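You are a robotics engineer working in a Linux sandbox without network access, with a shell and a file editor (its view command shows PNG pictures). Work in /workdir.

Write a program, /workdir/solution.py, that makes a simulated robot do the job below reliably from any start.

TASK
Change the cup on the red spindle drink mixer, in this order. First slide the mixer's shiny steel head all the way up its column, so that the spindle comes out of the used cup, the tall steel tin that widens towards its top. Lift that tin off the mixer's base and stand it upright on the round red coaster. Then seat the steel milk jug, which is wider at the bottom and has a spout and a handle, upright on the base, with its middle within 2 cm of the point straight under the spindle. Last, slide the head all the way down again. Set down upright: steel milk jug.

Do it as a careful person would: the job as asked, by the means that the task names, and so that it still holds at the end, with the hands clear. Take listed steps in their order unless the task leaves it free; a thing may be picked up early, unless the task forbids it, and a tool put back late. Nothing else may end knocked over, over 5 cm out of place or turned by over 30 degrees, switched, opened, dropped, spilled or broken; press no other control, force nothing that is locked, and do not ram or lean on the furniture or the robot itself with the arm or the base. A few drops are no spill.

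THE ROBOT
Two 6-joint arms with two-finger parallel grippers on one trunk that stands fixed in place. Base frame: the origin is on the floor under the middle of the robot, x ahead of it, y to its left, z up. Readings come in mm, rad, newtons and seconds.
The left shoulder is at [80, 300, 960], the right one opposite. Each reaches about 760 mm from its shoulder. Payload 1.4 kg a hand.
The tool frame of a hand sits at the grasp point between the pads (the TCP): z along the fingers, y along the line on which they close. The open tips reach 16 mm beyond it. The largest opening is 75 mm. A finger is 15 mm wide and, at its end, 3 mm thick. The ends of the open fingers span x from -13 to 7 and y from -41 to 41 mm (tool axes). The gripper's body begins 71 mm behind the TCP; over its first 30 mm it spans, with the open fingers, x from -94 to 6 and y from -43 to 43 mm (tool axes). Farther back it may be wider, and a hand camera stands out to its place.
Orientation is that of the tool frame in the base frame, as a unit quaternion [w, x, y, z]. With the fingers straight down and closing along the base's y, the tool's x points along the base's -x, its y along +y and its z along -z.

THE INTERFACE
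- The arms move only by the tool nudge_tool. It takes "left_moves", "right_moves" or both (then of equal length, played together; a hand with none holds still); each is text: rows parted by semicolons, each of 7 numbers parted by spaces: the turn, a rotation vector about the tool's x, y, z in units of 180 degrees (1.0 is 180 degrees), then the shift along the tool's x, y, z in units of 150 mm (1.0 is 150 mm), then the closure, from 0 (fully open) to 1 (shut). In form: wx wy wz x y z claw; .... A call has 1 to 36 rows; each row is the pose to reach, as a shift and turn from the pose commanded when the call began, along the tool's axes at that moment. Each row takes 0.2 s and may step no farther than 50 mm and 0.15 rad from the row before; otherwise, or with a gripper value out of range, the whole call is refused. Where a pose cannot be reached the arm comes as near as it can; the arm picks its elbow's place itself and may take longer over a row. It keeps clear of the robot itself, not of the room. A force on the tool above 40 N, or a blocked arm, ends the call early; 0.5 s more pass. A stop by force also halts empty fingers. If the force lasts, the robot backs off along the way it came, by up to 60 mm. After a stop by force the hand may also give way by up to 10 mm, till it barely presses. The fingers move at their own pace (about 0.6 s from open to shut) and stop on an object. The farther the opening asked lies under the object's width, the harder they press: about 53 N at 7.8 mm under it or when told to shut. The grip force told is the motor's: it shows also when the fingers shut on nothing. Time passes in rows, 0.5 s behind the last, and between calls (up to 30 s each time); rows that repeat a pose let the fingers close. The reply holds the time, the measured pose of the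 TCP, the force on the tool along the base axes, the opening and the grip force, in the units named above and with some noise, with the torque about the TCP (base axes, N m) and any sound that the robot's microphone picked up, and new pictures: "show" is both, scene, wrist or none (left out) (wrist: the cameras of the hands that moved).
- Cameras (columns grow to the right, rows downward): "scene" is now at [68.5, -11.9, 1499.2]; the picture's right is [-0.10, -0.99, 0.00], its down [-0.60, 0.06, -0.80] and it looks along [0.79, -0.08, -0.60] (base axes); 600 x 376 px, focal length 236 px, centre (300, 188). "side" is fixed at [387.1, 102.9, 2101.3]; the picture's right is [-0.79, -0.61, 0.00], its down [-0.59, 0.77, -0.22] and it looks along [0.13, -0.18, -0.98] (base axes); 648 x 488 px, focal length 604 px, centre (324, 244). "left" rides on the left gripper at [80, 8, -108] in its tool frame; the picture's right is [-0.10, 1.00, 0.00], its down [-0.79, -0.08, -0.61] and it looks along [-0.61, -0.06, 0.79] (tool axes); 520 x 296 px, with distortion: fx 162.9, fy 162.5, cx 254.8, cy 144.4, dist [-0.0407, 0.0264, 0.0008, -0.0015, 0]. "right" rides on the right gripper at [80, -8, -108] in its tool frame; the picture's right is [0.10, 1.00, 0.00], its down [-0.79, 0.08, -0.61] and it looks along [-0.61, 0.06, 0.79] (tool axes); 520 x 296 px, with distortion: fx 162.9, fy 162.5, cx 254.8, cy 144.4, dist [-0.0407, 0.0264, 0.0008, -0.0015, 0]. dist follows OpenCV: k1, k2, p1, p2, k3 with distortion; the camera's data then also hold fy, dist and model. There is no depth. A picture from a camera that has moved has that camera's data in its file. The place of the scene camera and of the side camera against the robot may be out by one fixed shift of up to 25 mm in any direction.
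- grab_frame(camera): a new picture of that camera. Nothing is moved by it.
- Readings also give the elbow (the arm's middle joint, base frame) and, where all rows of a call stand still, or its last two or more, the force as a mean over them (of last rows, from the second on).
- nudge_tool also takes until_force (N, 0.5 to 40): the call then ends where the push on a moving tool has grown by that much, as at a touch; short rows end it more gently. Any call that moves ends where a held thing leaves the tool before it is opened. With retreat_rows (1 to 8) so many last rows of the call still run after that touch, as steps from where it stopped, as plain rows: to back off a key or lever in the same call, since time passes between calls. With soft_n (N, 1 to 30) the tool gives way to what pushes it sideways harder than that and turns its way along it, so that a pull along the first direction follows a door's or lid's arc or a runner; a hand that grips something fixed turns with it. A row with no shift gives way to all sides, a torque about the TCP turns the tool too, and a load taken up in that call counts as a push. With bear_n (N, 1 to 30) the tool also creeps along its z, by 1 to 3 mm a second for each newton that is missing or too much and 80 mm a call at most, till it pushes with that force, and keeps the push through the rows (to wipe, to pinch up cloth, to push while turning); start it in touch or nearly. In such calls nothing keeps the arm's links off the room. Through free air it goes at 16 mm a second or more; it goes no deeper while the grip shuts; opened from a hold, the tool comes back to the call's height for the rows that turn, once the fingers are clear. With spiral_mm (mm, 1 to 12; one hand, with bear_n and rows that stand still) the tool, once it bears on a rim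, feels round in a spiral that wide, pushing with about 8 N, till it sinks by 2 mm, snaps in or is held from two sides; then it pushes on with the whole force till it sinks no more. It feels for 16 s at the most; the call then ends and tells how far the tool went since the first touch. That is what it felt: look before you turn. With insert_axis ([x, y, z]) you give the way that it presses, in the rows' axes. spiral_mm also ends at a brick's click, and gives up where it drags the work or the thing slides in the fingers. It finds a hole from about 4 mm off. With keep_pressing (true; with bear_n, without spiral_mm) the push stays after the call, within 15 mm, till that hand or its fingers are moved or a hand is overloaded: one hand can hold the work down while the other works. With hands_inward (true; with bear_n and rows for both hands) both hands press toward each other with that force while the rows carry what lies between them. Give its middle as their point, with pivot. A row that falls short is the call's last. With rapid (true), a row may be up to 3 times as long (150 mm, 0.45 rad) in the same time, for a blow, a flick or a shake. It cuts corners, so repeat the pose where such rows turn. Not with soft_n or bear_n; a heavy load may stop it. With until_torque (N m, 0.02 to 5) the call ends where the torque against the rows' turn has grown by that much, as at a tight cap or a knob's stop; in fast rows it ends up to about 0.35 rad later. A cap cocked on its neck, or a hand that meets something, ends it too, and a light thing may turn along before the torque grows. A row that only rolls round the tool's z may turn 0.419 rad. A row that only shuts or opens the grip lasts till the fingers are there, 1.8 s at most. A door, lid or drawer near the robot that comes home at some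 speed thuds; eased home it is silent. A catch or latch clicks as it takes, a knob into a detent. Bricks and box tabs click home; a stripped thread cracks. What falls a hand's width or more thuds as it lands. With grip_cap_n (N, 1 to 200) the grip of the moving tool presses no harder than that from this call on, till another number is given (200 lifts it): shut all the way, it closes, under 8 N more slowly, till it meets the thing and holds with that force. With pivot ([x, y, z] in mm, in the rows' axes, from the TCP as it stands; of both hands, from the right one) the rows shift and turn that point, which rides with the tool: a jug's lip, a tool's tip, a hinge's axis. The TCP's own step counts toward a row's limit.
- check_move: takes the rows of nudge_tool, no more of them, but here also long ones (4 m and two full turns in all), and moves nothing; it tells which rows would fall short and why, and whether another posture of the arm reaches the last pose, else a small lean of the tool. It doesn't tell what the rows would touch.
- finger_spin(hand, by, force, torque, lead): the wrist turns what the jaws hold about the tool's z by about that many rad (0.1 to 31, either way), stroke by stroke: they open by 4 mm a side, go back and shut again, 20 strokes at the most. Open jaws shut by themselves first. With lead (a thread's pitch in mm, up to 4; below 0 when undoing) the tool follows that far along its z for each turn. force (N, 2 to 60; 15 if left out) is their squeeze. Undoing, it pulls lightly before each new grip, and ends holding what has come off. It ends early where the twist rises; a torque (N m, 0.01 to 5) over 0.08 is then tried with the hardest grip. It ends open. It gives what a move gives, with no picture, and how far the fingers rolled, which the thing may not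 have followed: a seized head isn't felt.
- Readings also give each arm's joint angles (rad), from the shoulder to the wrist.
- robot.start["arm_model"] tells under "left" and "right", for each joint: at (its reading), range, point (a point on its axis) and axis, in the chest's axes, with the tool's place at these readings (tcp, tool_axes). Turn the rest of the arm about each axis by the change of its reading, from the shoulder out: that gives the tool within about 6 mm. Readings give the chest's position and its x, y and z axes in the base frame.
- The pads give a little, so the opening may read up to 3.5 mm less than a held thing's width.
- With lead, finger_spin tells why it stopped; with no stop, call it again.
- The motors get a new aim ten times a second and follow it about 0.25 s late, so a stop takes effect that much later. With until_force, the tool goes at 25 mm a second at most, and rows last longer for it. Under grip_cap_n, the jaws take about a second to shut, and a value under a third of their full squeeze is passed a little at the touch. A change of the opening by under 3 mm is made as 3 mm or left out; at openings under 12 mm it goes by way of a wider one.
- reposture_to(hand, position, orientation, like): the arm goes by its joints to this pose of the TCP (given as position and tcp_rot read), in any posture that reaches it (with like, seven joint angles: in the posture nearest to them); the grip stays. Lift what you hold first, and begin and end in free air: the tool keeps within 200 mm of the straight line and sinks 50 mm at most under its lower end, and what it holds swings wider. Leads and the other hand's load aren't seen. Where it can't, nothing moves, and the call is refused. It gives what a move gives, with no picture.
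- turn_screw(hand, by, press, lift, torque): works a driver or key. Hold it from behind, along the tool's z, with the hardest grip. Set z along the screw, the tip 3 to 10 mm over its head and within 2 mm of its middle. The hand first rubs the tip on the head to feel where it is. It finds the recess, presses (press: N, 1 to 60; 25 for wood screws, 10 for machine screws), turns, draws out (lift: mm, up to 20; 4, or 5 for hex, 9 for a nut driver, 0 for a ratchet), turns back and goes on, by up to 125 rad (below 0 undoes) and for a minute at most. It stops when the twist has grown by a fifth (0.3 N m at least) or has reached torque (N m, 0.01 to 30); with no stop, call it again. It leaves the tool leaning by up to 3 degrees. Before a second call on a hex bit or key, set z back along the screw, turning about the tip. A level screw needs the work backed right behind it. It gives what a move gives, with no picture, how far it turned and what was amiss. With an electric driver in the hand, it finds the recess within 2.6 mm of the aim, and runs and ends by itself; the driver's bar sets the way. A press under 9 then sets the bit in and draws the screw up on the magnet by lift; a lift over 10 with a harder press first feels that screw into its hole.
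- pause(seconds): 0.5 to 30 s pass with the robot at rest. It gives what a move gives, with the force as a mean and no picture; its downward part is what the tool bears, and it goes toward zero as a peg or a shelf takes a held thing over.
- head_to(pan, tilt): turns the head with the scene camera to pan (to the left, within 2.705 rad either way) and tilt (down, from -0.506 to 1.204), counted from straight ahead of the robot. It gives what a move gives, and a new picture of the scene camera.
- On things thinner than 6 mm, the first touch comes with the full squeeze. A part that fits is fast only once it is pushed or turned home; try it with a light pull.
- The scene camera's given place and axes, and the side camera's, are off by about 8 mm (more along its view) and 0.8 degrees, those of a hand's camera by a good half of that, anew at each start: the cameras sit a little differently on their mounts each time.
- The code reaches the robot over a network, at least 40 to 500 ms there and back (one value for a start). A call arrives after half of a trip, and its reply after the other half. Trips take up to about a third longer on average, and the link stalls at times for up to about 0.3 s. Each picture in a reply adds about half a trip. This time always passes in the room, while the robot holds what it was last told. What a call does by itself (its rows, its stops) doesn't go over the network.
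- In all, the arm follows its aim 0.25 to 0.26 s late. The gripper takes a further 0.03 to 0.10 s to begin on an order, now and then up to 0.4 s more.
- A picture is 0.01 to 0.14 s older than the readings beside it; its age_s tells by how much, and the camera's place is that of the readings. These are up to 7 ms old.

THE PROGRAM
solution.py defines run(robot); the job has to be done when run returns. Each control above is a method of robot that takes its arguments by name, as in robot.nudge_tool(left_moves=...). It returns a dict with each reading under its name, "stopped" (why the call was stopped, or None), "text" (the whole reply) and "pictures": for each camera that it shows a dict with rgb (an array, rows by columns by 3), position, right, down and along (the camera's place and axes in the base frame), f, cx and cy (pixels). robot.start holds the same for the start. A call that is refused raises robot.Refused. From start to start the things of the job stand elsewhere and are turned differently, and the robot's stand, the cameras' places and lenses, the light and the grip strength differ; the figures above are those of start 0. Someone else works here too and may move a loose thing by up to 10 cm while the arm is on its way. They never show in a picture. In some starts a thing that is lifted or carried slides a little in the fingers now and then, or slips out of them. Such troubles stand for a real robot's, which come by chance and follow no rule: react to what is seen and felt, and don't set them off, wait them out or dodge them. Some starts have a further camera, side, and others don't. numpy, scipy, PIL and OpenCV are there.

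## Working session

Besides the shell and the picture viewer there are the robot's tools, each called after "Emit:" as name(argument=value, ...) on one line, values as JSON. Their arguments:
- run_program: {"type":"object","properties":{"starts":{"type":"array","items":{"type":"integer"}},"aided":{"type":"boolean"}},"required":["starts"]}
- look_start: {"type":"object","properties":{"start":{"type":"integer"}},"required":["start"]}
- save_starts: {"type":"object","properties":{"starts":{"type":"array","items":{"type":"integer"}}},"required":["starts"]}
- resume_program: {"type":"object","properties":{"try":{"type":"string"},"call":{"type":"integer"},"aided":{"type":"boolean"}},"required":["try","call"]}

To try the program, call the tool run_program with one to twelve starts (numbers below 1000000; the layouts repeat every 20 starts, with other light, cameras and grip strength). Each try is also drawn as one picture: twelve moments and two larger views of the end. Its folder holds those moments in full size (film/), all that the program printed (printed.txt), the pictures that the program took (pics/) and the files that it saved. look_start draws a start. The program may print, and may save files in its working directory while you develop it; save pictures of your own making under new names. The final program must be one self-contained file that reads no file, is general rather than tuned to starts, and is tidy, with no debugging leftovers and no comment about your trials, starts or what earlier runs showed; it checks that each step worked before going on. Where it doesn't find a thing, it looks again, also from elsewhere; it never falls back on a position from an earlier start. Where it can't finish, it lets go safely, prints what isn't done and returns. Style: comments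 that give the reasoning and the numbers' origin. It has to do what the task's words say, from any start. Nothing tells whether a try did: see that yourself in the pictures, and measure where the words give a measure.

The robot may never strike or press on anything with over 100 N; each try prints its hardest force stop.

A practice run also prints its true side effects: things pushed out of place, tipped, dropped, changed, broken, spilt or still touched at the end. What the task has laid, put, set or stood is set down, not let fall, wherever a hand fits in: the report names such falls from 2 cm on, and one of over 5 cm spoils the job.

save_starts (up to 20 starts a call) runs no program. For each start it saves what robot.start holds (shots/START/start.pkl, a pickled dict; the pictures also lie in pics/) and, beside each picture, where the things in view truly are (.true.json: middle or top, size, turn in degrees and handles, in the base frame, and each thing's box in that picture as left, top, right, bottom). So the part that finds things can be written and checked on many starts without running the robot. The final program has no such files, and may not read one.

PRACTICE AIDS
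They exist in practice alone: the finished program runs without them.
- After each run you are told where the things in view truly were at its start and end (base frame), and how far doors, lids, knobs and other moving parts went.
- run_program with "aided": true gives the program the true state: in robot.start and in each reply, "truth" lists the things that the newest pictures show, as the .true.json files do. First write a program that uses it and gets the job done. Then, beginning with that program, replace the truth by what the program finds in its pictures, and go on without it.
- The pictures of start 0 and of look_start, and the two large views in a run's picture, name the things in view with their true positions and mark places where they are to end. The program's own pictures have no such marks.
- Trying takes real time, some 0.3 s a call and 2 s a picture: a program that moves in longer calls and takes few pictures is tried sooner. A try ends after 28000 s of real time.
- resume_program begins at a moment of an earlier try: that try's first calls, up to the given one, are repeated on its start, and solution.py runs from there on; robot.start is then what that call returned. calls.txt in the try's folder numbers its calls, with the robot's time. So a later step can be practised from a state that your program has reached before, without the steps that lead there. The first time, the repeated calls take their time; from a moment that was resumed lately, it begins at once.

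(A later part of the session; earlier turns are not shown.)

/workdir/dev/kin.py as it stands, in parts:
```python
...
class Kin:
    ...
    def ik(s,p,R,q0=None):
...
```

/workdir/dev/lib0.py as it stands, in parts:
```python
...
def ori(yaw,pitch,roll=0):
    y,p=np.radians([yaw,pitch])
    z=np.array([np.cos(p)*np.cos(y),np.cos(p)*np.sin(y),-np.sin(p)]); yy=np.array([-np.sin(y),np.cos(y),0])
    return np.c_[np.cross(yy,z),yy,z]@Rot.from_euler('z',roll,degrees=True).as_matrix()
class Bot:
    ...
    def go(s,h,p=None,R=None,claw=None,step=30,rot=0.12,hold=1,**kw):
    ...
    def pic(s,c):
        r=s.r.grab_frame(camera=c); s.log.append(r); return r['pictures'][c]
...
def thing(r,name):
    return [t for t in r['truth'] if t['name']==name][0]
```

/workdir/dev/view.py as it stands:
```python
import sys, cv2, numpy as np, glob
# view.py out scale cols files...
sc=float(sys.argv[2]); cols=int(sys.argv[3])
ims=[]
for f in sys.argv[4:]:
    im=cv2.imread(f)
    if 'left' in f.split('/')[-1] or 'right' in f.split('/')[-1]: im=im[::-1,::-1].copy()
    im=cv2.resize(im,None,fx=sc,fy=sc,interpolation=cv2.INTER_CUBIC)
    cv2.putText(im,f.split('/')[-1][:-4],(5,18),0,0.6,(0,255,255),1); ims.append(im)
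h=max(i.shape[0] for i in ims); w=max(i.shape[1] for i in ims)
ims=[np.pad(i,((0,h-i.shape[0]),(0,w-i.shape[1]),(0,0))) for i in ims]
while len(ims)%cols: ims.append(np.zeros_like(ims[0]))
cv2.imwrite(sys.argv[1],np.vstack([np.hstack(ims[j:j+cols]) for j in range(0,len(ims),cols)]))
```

View /workdir/dev/a.png

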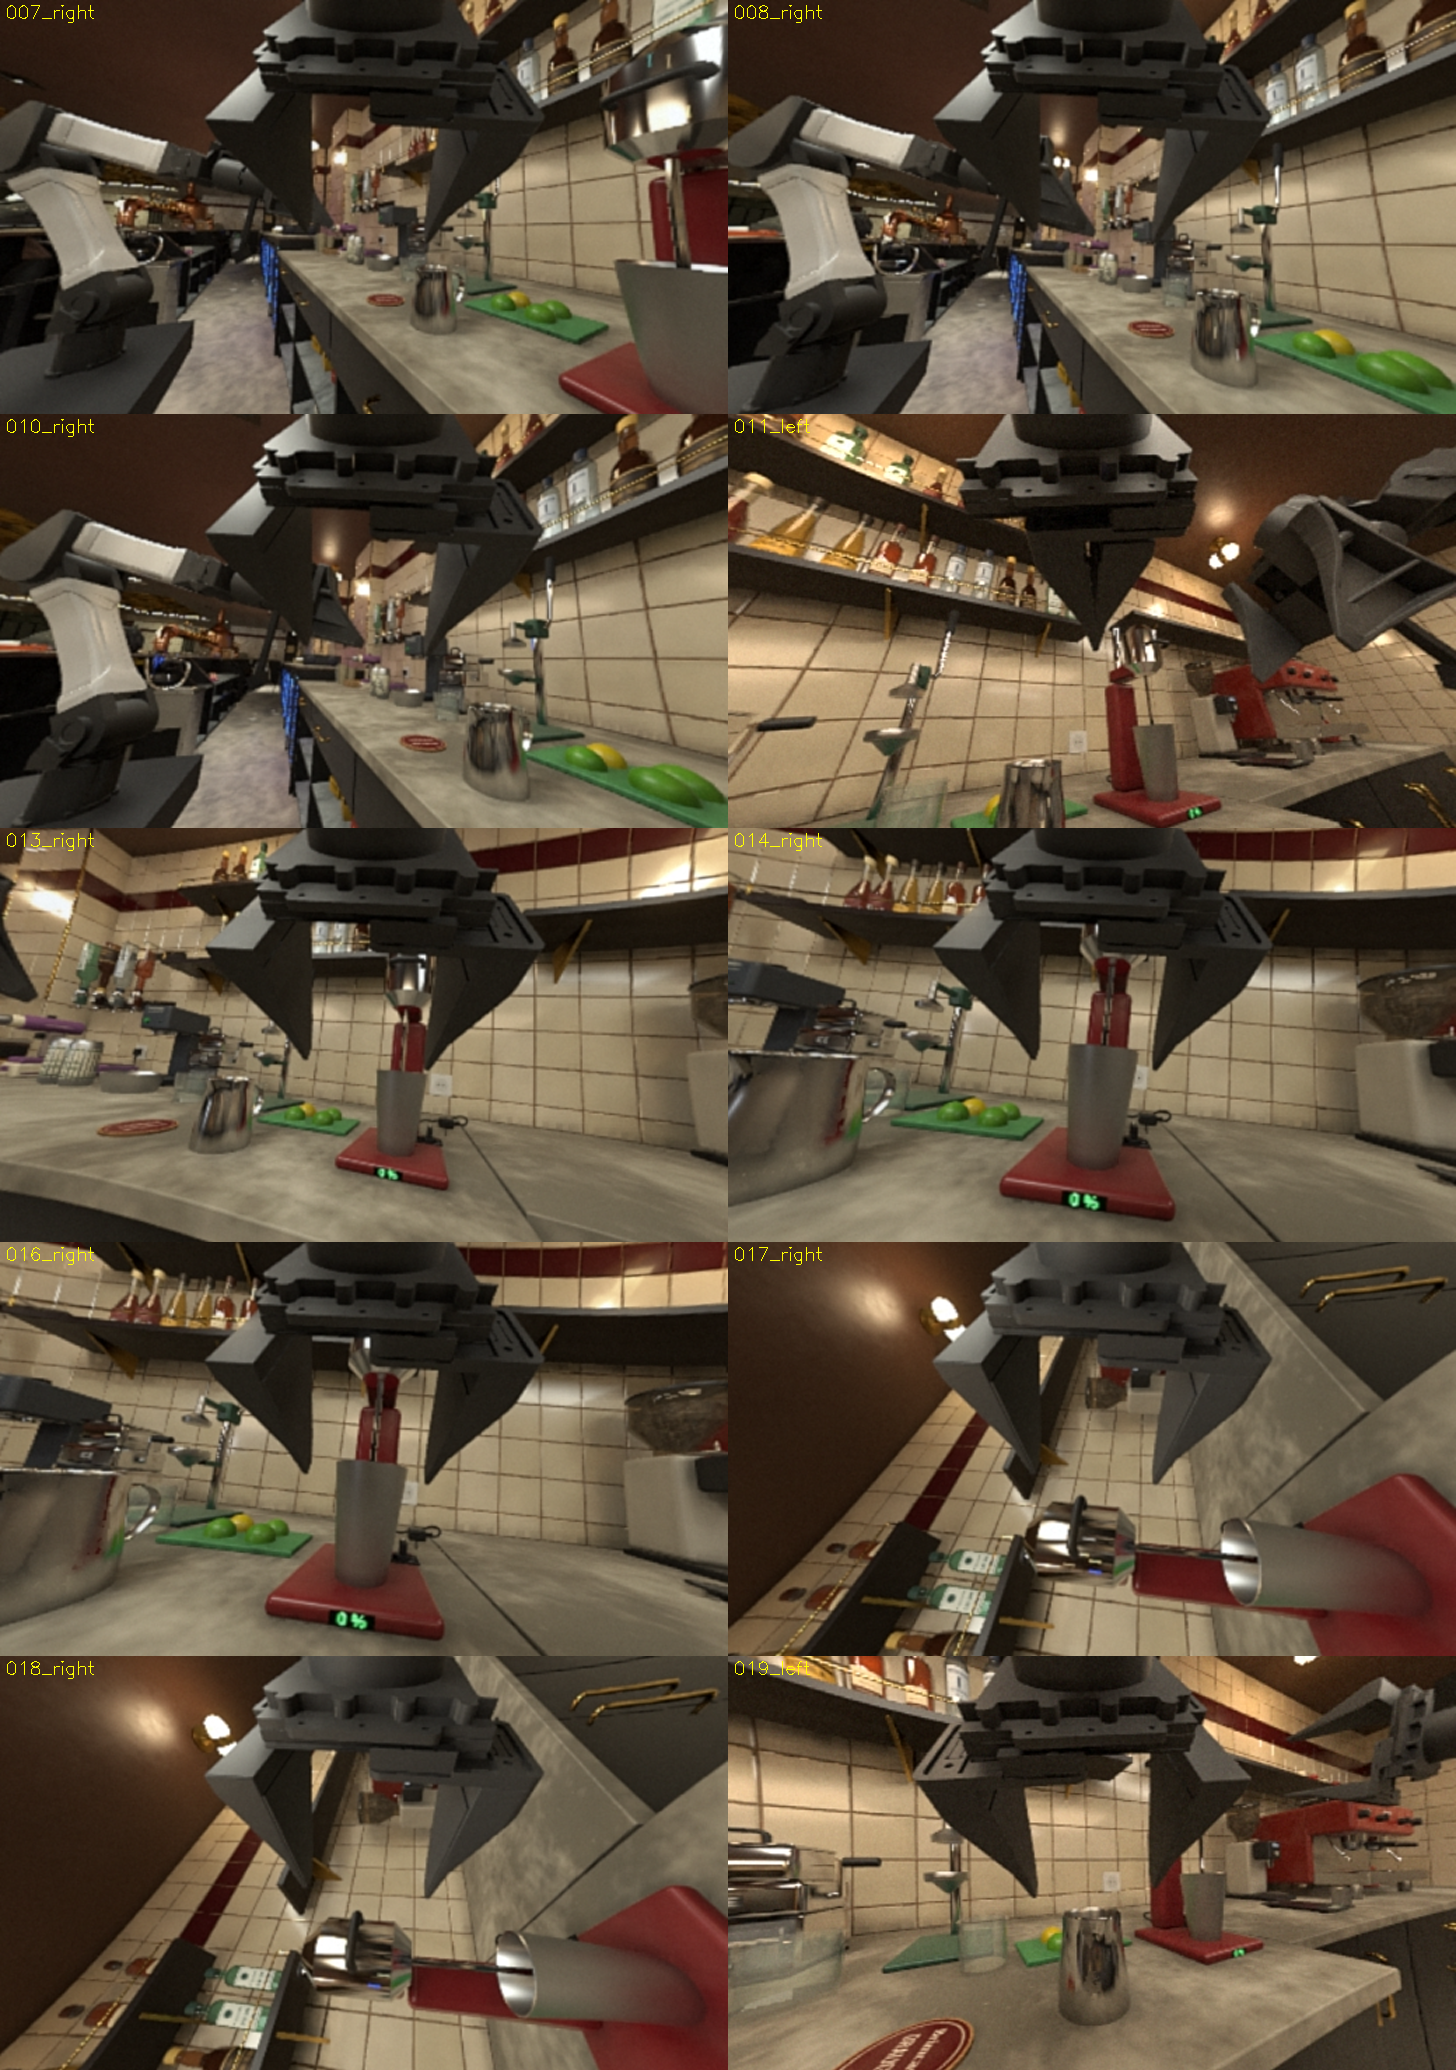

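```bash
cd /workdir; cat > dev/cam.py <<'E'
import numpy as np, cv2, pickle
from scipy.spatial.transform import Rotation as Rot
np.set_printoptions(precision=1,suppress=True)
def axes(c): return np.array([c['right'],c['down'],c['along']],float)
def K(c): return np.array([[c['f'],0,c['cx']],[0,c.get('fy',c['f']),c['cy']],[0,0,1.]])
def proj(c,P):
    X=(np.atleast_2d(P)-c['position'])@axes(c).T
    return cv2.projectPoints(X.astype(float),np.zeros(3),np.zeros(3),K(c),np.array(c.get('dist',np.zeros(5)),float))[0][:,0]
def ray(c,uv):
    n=cv2.undistortPoints(np.array(uv,float).reshape(-1,1,2),K(c),np.array(c.get('dist',np.zeros(5)),float))[:,0]
    return np.c_[n,np.ones(len(n))]@axes(c)
def pose(r,h):
    q=r[h+'_tcp_rot']; return np.array(r[h+'_position'],float),Rot.from_quat([*q[1:],q[0]]).as_matrix()
def zoom(c,box,sc,polys=(),flip=False):
    l,t,r,b=box
    im=cv2.resize(c['rgb'][t:b,l:r],None,fx=sc,fy=sc,interpolation=cv2.INTER_CUBIC)
    im=(255*(im/255.)**0.7).astype(np.uint8)
    for P,col in polys:
        uv=(proj(c,P)+0.0-[l,t])*sc
        cv2.polylines(im,[np.round(uv*16).astype(np.int32)],False,col,1,cv2.LINE_AA,4)
    return im[::-1,::-1].copy() if flip else im
def circ(x,y,z,r,n=48):
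    a=np.linspace(0,2*np.pi,n); return np.c_[x+r*np.cos(a),y+r*np.sin(a),z+0*a]
def row(ims):
    h=max(i.shape[0] for i in ims)
    return np.hstack([np.pad(i,((0,h-i.shape[0]),(0,4),(0,0))) for i in ims])
def col(ims):
    w=max(i.shape[1] for i in ims)
    return np.vstack([np.pad(i,((0,4),(0,w-i.shape[1]),(0,0))) for i in ims])
def save(f,im): cv2.imwrite(f,im[...,::-1])
E
cat > dev/g.py <<'E'
import sys; sys.path.insert(0,'dev')
from cam import *
L=pickle.load(open('runs/002_start7/log.pkl','rb'))
print([(i,list(r.get('pictures',{}))) for i,r in enumerate(L)])
print(L[9].keys())
a=zoom(L[10]['pictures']['left'],(0,110,190,270),4,flip=True)
b=zoom(L[18]['pictures']['left'],(0,180,130,296),5,flip=True)
c=zoom(L[16]['pictures']['scene'],(300,90,560,260),4)
d=zoom(L[6]['pictures']['scene'],(150,150,470,330),4)
save('dev/a.png',col([row([a,b]),d]))
E
python3 dev/g.py
```

```text
[(0, ['scene', 'right', 'left', 'side']), (1, []), (2, []), (3, []), (4, []), (5, []), (6, ['scene', 'right']), (7, ['scene', 'right']), (8, []), (9, ['right']), (10, ['left']), (11, []), (12, ['scene', 'right']), (13, ['scene', 'right']), (14, []), (15, ['right']), (16, ['scene', 'right']), (17, ['right']), (18, ['scene', 'left'])]
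dict_keys(['stopped', 'text', 'taken', 'truth', 'pictures'])
```

View /workdir/dev/a.png

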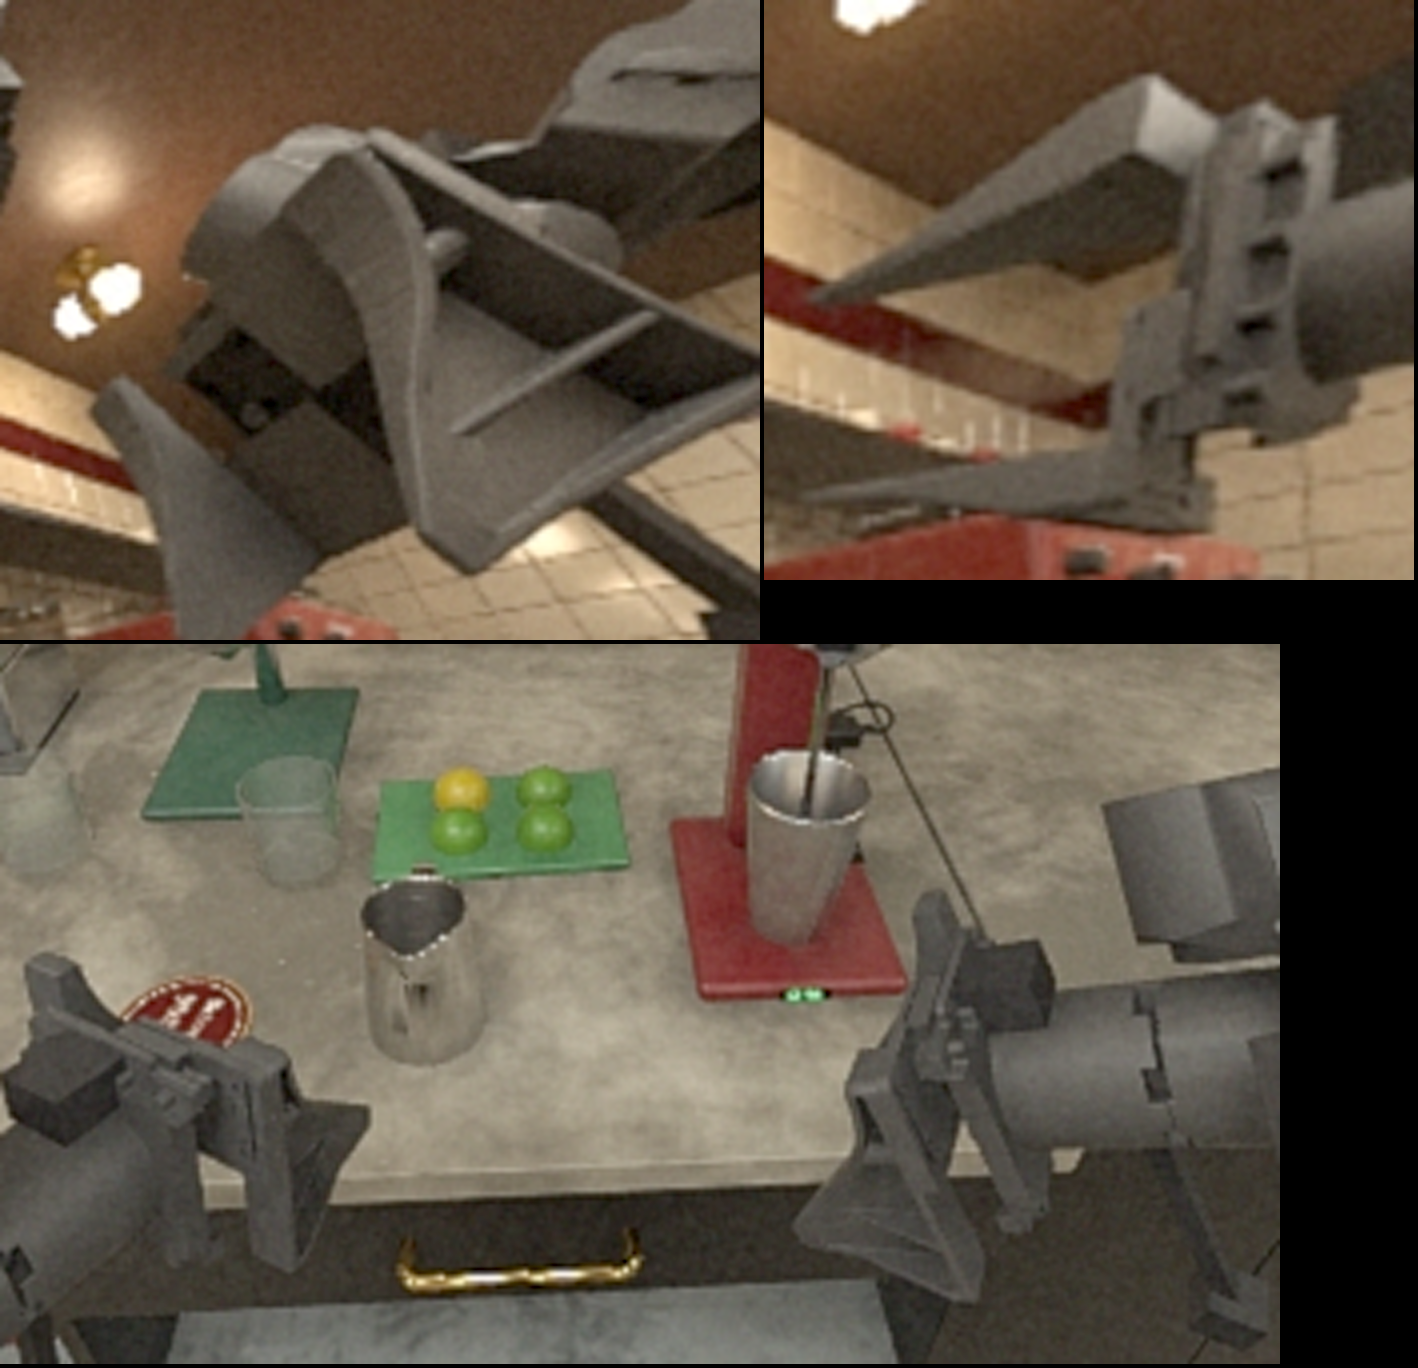

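```bash
cd /workdir; cat > dev/g.py <<'E'
import sys; sys.path.insert(0,'dev')
from cam import *
L=pickle.load(open('runs/002_start7/log.pkl','rb'))
def rect(c,tgt,half,sc=4):
    # upright virtual view at the plane through tgt, mm grid
    d=np.array(tgt)-c['position']; d[2]=0; d/=np.linalg.norm(d); r=np.array([d[1],-d[0],0])
    u,v=np.meshgrid(np.arange(-half[0],half[0],1/sc),np.arange(half[1],-half[1],-1/sc))
    P=np.array(tgt)+u[...,None]*r+v[...,None]*np.array([0,0,1.])
    uv=proj(c,P.reshape(-1,3)).reshape(*u.shape,2).astype(np.float32)-0.5
    im=cv2.remap(c['rgb'],uv[...,0],uv[...,1],cv2.INTER_CUBIC)
    im=(255*(im/255.)**0.7).astype(np.uint8)
    for k in range(-(half[0]//10)*10,half[0],10): 
        x=int((k+half[0])*sc); im[:14 if k%50 else 30,x]=(0,255,0); im[-(14 if k%50 else 30):,x]=(0,255,0)
    for k in range(-(half[1]//10)*10,half[1],10):
        y=int((k+half[1])*sc); im[y,:14 if k%50 else 30]=(0,255,0)
    return im
a=rect(L[15]['pictures']['right'],[670,-190,1000],(100,120),3)
b=rect(L[18]['pictures']['left'],[615,88,950],(80,120),3)
c=rect(L[7]['pictures']['right'],[615,88,950],(90,120),3)
d=rect(L[17]['pictures']['right'],[670,-190,1200],(100,120),3)
e=rect(L[10]['pictures']['left'],[670,-190,1100],(160,240),1.5)
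f=rect(L[15]['pictures']['right'],[615,88,950],(90,120),3)
save('dev/a.png',col([row([a,b,c]),row([d,e,f])]))
E
python3 dev/g.py
```

```text
(no output)
```

View /workdir/dev/a.png

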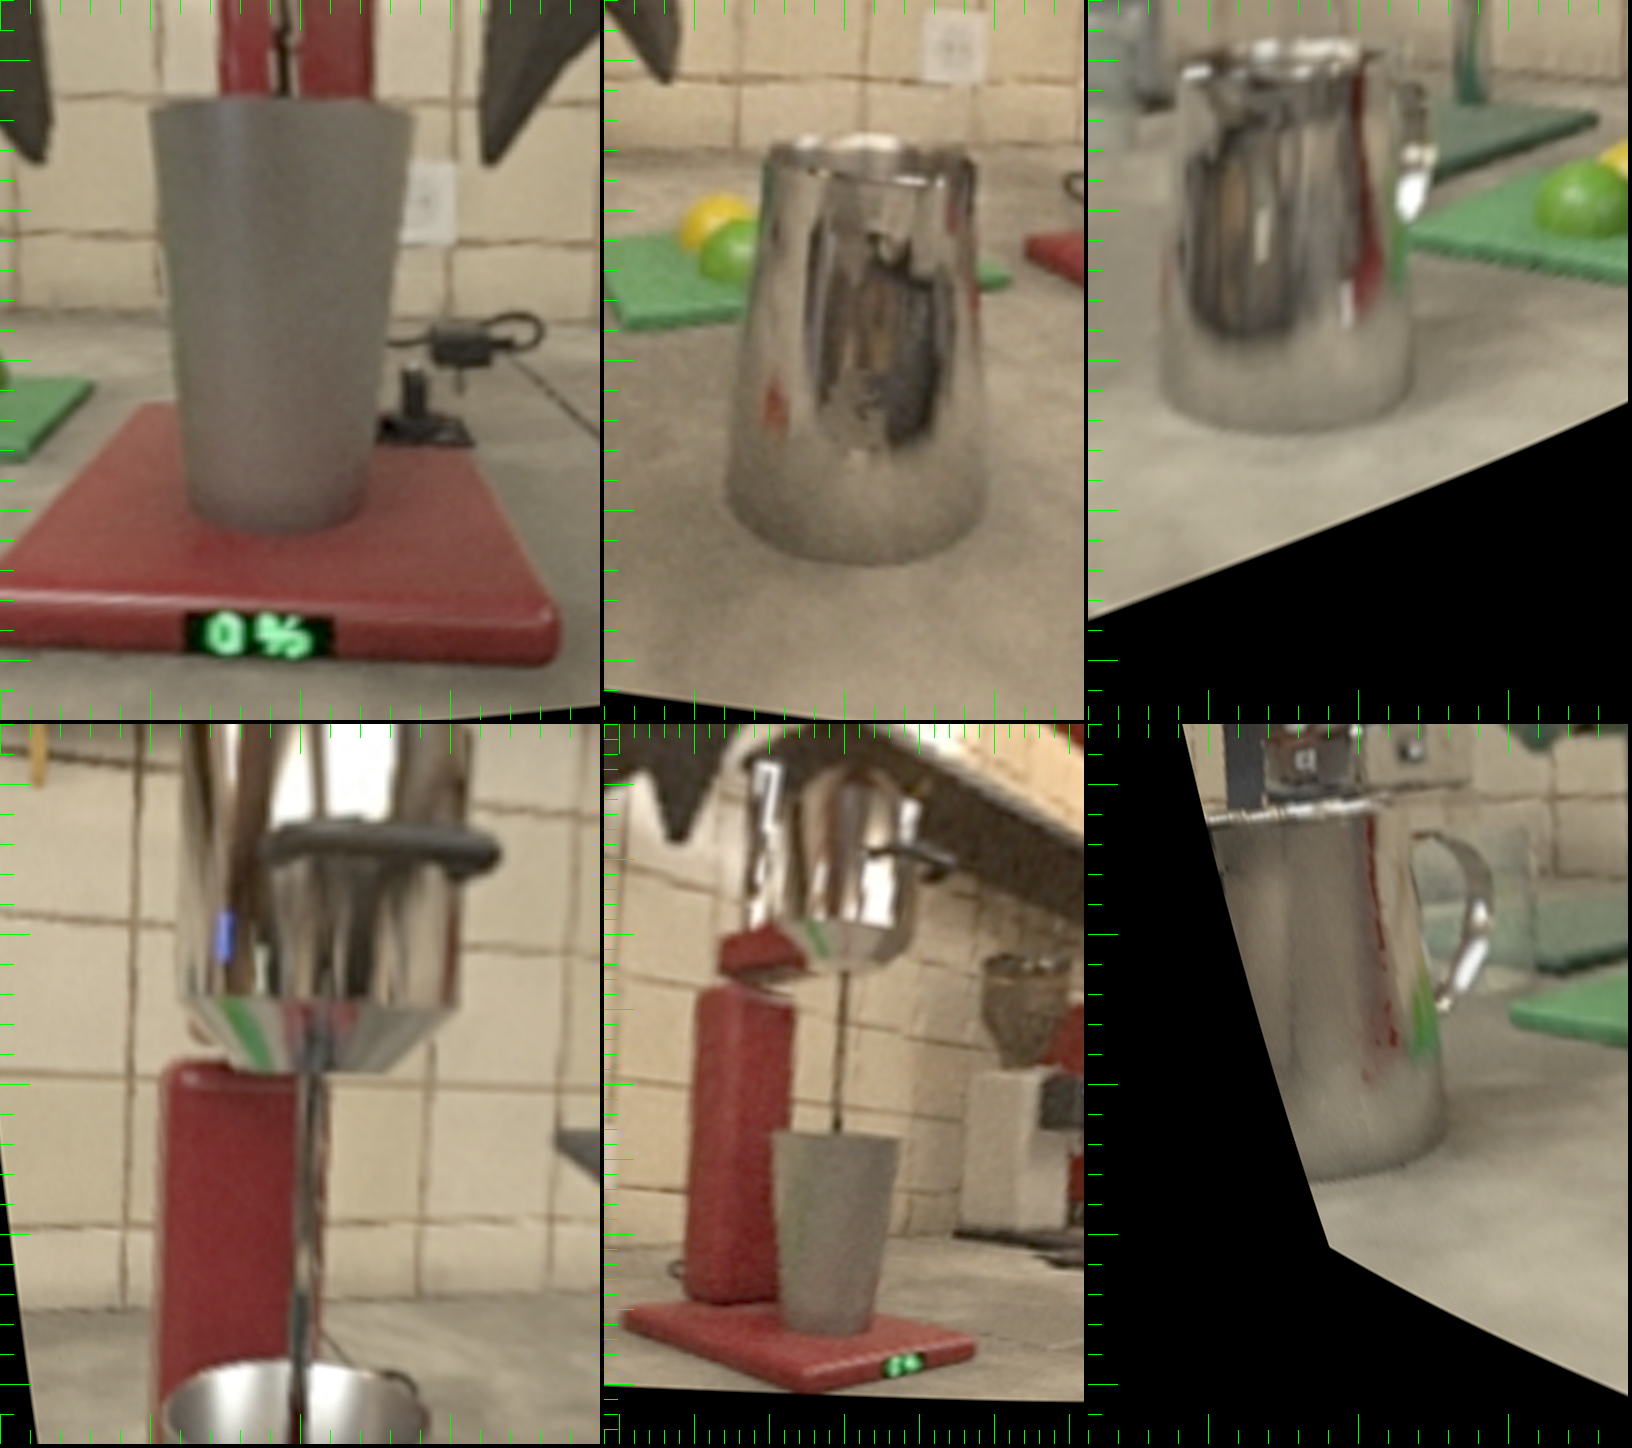

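```bash
cd /workdir; cat > dev/r.py <<'E'
import sys; sys.path.insert(0,'dev')
from kin import *
np.set_printoptions(precision=2,suppress=True)
k=Kin('right')
for y in (-140,-240,-290):
  for pitch in (-20,-10,0,10):
    for yaw in (0,15):
      out=[]
      for z in (1210,1350):
        ok=[x for x in range(400,800,10) if k.ik(np.array([x,y,z]),ori(yaw,pitch,90))[1]<1]
        out.append((ok[0],ok[-1]) if ok else None)
      print(y,pitch,yaw,out)
print(ori(0,0,90))
E
python3 dev/r.py
cat > dev/e2.py <<'E'
def run(robot):
    b=Bot(robot)
    H=np.array(thing(robot.start,'mixer head')['handles'][0])
    try:
        for h,sg in (('left',1),('right',-1)):
            b.go(h,[370,300*sg,1050],ori(0,70))
        b.go('left',[400,130,1130],ori(-70,40))
        b.go('right',[470,-70,1130],ori(20,0))
        b.go('right',[470,-70,1130],ori(20,0),claw=1,hold=3)
        b.pic('left'); b.pic('right')
        b.go('right',[460,-70,1090],ori(20,0),claw=1,hold=3)
        b.pic('left')
        b.go('right',[460,-70,1090],ori(20,0),claw=0.5,hold=3)
        b.pic('right')
        b.go('left',[400,200,1130],ori(-45,20))
        R=ori(0,-5,90)
        b.go('right',H+[-100,0,0],R,claw=0)
        b.go('right',H+[-100,0,0],R,show='wrist')
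        b.go('right',H+[-40,0,0],R)
        b.go('right',H+[-40,0,0],R,show='wrist')
        b.go('right',H+[-3,0,0],R,until_force=10,show='wrist')
        b.go('right',claw=1,hold=3,show='both')
        for i in range(8):
            p,_=b.pose('right')
            r=b.go('right',p+[0,0,20],R,step=10,hold=2,until_force=25)
            b.pic('scene'); print(thing(b.log[-1],'mixer head')['now'],thing(b.log[-1],'drink mixer'), [l for l in r['text'].split('\n') if 'sound' in l or 'hear' in l])
            if r['stopped']: print(r['text']); break
        b.pic('left')
        b.go('right',claw=0.3,hold=3,show='both')
        p,_=b.pose('right')
        b.go('right',p+[-80,0,0],R,show='both')
        robot.pause(seconds=5)
        b.pic('scene'); print(thing(b.log[-1],'mixer head')['now'])
    finally: b.save()
E
cat dev/lib0.py dev/e2.py > solution.py
```

```text
-140 -20 0 [(400, 780), (400, 700)]
-140 -20 15 [(400, 770), (400, 690)]
-140 -10 0 [(400, 770), (400, 680)]
-140 -10 15 [(400, 760), (400, 670)]
-140 0 0 [(400, 760), (400, 640)]
-140 0 15 [(400, 750), (400, 630)]
-140 10 0 [(400, 730), (400, 580)]
-140 10 15 [(400, 720), (400, 570)]
-240 -20 0 [(400, 790), (400, 720)]
-240 -20 15 [(400, 770), (400, 700)]
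-240 -10 0 [(400, 780), (400, 690)]
-240 -10 15 [(400, 770), (400, 680)]
-240 0 0 [(400, 770), (400, 660)]
-240 0 15 [(400, 750), (400, 640)]
-240 10 0 [(400, 740), (400, 600)]
-240 10 15 [(400, 720), (400, 580)]
-290 -20 0 [(400, 790), (400, 720)]
-290 -20 15 [(400, 770), (400, 700)]
-290 -10 0 [(400, 780), (400, 690)]
-290 -10 15 [(400, 760), (400, 670)]
-290 0 0 [(400, 770), (400, 650)]
-290 0 15 [(400, 750), (400, 630)]
-290 10 0 [(400, 740), (400, 600)]
-290 10 15 [(400, 720), (400, 570)]
[[ 0.  0.  1.]
 [ 1.  0.  0.]
 [-0.  1.  0.]]
```

Emit:
run_program(starts=[7], aided=true)

```text
start 7: the program ran to its end; ended at 49 s after 31 calls; force stops 0; side effects: none; picture: runs/003_start7/film.png
truly, at the start (base frame, mm): mixer head middle [684.0, -190.0, 1215.0], slid to -0.0 (shut 0.0, open 120.0); mixing tin middle [670.0, -190.0, 985.0], turned 0.0 degrees; cork coaster middle [596.0, 265.0, 902.0], turned 166.0 degrees; steel milk jug middle [615.0, 88.0, 955.0], turned 0.0 degrees; drink mixer base top [670.0, -190.0, 920.0], turned -90.0 degrees; mixer spindle middle [670.0, -190.0, 1038.0], turned to 0.0 degrees (shut 0.0, open 360.0); mixer speed knob middle [760.0, -245.0, 933.0], turned to 0.0 degrees (shut 0.0, open 120.0); drink mixer middle [705.0, -190.0, 1116.0], turned -90.0 degrees; rocks glass middle [780.0, 210.0, 943.0], turned 0.0 degrees; garnish drawer middle [692.0, 24.0, 751.0], slid to 0.0 (shut 0.0, open 400.0); rocks glass middle [800.0, 430.0, 943.0], turned 0.0 degrees
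truly, at the end (base frame, mm): mixer head middle [684.0, -190.0, 1215.0], slid to -0.0 (shut 0.0, open 120.0); mixing tin middle [670.0, -190.0, 985.0], turned 0.0 degrees; cork coaster middle [596.0, 265.0, 902.0], turned 166.0 degrees; steel milk jug middle [615.0, 88.0, 955.0], turned 0.0 degrees; drink mixer base top [670.0, -190.0, 920.0], turned -90.0 degrees; mixer spindle middle [670.0, -190.0, 1038.0], turned to 0.0 degrees (shut 0.0, open 360.0); drink mixer middle [705.0, -190.0, 1116.0], turned -90.0 degrees; mixer speed knob middle [760.0, -245.0, 933.0], turned to 0.0 degrees (shut 0.0, open 120.0); rocks glass middle [780.0, 210.0, 943.0], turned 0.0 degrees; lime half middle [795.0, 0.0, 926.0], turned 0.0 degrees
truly, parts that move: mixer head slides from 0 (shut) to 120 (open) mm: -0 at the start, -0 to 0.2 on the way, -0 at the end; mixer spindle turns from 0 (shut) to 360 (open) degrees: 0 at the start, 0 to 0 on the way, 0 at the end; mixer speed knob turns from 0 (shut) to 120 (open) degrees: 0 at the start, 0 to 0 on the way, 0 at the end; garnish drawer slides from 0 (shut) to 400 (open) mm: 0 at the start, 0 to 0 on the way, 0 at the end
): the held thing left the tool; the commanded pose is now the measured one
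 31.4 right aim [ 586.3 -187.7 1265.3] err [  2.9   1.3 -19.8] rot [0.2 2.8 0.4] F [-0.9, -1.5, -5.6] op 9.0 59.2 
0.1 {'name': 'drink mixer', 'centre': [705.0, -190.0, 1116.0], 'size': [160.0, 210.0, 432.0], 'yaw': -90.0, 'tilt': 0, 'foot_top_z': [900.0, 1332.0]} []
 33.6 right aim [ 589.2 -186.4 1265.5] err [  1.4   0.3 -19.8] rot [-0.1  4.3  0.3] F [-7.8, -2.7, -7.5] op 9.0 59.1 
0.1 {'name': 'drink mixer', 'centre': [705.0, -190.0, 1116.0], 'size': [160.0, 210.0, 432.0], 'yaw': -90.0, 'tilt': 0, 'foot_top_z': [900.0, 1332.0]} []
 35.7 right aim [ 590.6 -186.1 1265.7] err [  0.3   0.2 -19.5] rot [-0.3  4.2 -0. ] F [-8.3, -2.1, -7.1] op 9.0 59.0 
0.1 {'name': 'drink mixer', 'centre': [705.0, -190.0, 1116.0], 'size': [160.0, 210.0, 432.0], 'yaw': -90.0, 'tilt': 0, 'foot_top_z': [900.0, 1332.0]} []
 38.4 right aim [ 590.9 -185.9 1266.2] err [  0.3  -0.7 -22.3] rot [ 0.1  4.8 -0.1] F [-2.5, -1.5, -1.1] op 9.0 59.0 stopped in row 5 (right hand): the arm was blocked; the commanded pose is now the measured one
-0.0 {'name': 'drink mixer', 'centre': [705.0, -190.0, 1116.0], 'size': [160.0, 210.0, 432.0], 'yaw': -90.0, 'tilt': 0, 'foot_top_z': [900.0, 1332.0]} []
time_s: 38.4
left_position: [401.1, 195.3, 1127.9]
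left_tcp_rot: [0.525, 0.318, 0.758, -0.223]
left_contact_force: [1.0, -0.3, 1.0]
left_mean force: [-0.29, 0.55, 0.21]
left_ft_torque: [0.01, 0.02, -0.04]
left_opening: 74.9
left_gripper_force: 0.1
left_joint angles: [0.016, -0.342, 0.0, 1.941, 0.457, 0.85, -0.332]
left_elbow: [-9.0, 300.8, 1208.8]
right_position: [591.2, -186.6, 1243.9]
right_tcp_rot: [0.501, 0.5, 0.498, 0.501]
right_contact_force: [-2.5, -1.5, -1.1]
right_mean force: [-7.49, -1.93, -7.06]
right_ft_torque: [0.16, -0.09, 0.0]
right_opening: 9.0
right_gripper_force: 59.0
right_joint angles: [0.188, 0.098, 0.0, 1.635, -0.168, 1.761, 1.573]
right_elbow: [104.8, -291.2, 1223.1]
right joints allow a turn about the tool's z of: [0.349, -3.491]
chest position: [-0.0, -0.0, 960.2]
chest axes: [[1.0, 0.0, 0.0001], [0.0, 1.0, 0.0001], [-0.0001, -0.0001, 1.0]]
head pan, tilt: [-0.04, 0.646]
stops so far: 1
stopped in row 5 (right hand): the arm was blocked; the commanded pose is now the measured one
 40.8 right aim [ 591.2 -186.6 1243.9] err [-0.1 -0.2 -6.3] rot [-0.9  0.9 -0. ] F [-4.5, -1.4, 0.4] op 52.6 0.1 
 42.4 right aim [ 511.1 -186.8 1237.6] err [4.1 0.8 4.1] rot [ 0.6 -2.1 -0.1] F [3.3, 0.2, 2.5] op 52.6 0.0 
-0.0
```

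```bash
cd /workdir; grep -v "^left_\|^right_\|^chest\|drink mixer" runs/003_start7/printed.txt | cut -c1-220 | head -22; ls runs/003_start7/pics/*.png | xargs -n1 basename | tr '\n' ' '; python3 dev/view.py dev/a.png 1.4 2 $(ls runs/003_start7/pics/*{left,right}.png | sort | tail -n +3 | head -10)
```

```text
  2.1 left aim [ 370.  300. 1050.] err [ 2.1 -0.3 -3.4] rot [ 0.   0.7 -0.2] F [1.1, -0.3, -1.3] op 74.9 0.0 
  4.2 right aim [ 370. -300. 1050.] err [-0.5  0.3 -3.4] rot [-0.1  0.7  0.1] F [-0.2, 0.8, -1.6] op 74.9 0.1 
  7.2 left aim [ 400.  130. 1130.] err [-2.9  3.   4. ] rot [ 0.1 -0.9  0.6] F [-3.2, 1.1, -3.6] op 74.9 0.2 
 10.3 right aim [ 470.  -70. 1130.] err [-1.  -3.2 10.1] rot [ 0.6 -0.8 -0. ] F [1.3, -0.6, 4.1] op 74.9 0.0 
 11.8 right aim [ 470.  -70. 1130.] err [ 0.4  0.4 -0.3] rot [-0.1 -0.1 -0.1] F [0.4, -0.5, 1.0] op 0.0 42.4 
 14.0 right aim [ 460.  -70. 1090.] err [-0.2  2.  -0.8] rot [ 0.1 -0.1  0.1] F [0.7, -0.6, 2.0] op 0.0 41.7 
 15.7 right aim [ 460.  -70. 1090.] err [ 0.3  1.  -1.1] rot [0. 0. 0.] F [0.4, 0.3, 1.4] op 37.8 0.0 
 17.9 left aim [ 400.  200. 1130.] err [ 1.6 -3.9 -1.4] rot [ 0.1  0.4 -0.5] F [3.3, -0.7, 3.4] op 74.9 0.0 
 21.5 right aim [ 500. -190. 1220.] err [ 2.   1.4 -7.9] rot [-0.6  0.8  0.4] F [0.2, 2.3, -1.5] op 74.9 0.1 
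 22.6 right aim [ 500. -190. 1220.] err [ 0.4 -0.4 -2. ] rot [-0.1  0.2  0.2] F [-0.1, 0.7, -2.2] op 74.9 0.2 
 24.0 right aim [ 560. -190. 1220.] err [-5.5 -1.7 10.3] rot [ 0.2 -1.  -0.5] F [-4.4, -0.3, -2.0] op 74.9 0.0 
 25.0 right aim [ 560. -190. 1220.] err [ 1.3  0.3 -3. ] rot [ 0.   0.4 -0.1] F [-3.6, -0.1, -0.3] op 74.9 0.1 
 27.6 right aim [ 597. -190. 1220.] err [-6.2  1.2  3.8] rot [ 0.  -0.3 -0.1] F [-1.0, 1.0, 1.4] op 74.9 0.1 stopped in row 3 (right hand): the force on the tool changed by as much as was asked; the commanded pose now li
 29.4 right aim [ 590.8 -188.8 1223.8] err [-4.5  1.1 21.5] rot [ 1.1 -4.   0.3] F [0.0, -0.7, 0.9] op 9.0 58.5 stopped in row 3 (right hand): the held thing left the tool; the commanded pose is now the measured one
 31.4 right aim [ 586.3 -187.7 1265.3] err [  2.9   1.3 -19.8] rot [0.2 2.8 0.4] F [-0.9, -1.5, -5.6] op 9.0 59.2 
 33.6 right aim [ 589.2 -186.4 1265.5] err [  1.4   0.3 -19.8] rot [-0.1  4.3  0.3] F [-7.8, -2.7, -7.5] op 9.0 59.1 
 35.7 right aim [ 590.6 -186.1 1265.7] err [  0.3   0.2 -19.5] rot [-0.3  4.2 -0. ] F [-8.3, -2.1, -7.1] op 9.0 59.0 
 38.4 right aim [ 590.9 -185.9 1266.2] err [  0.3  -0.7 -22.3] rot [ 0.1  4.8 -0.1] F [-2.5, -1.5, -1.1] op 9.0 59.0 stopped in row 5 (right hand): the arm was blocked; the commanded pose is now the measured one
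time_s: 38.4
right joints allow a turn about the tool's z of: [0.349, -3.491]
head pan, tilt: [-0.04, 0.646]
stops so far: 1
000_left.png 000_right.png 000_scene.png 000_side.png 007_left.png 008_right.png 011_left.png 013_right.png 017_right.png 019_right.png 020_right.png 022_right.png 022_scene.png 024_scene.png 026_scene.png 028_scene.png 030_scene.png 031_left.png 032_right.png 032_scene.png 033_right.png 033_scene.png 036_scene.png 
```

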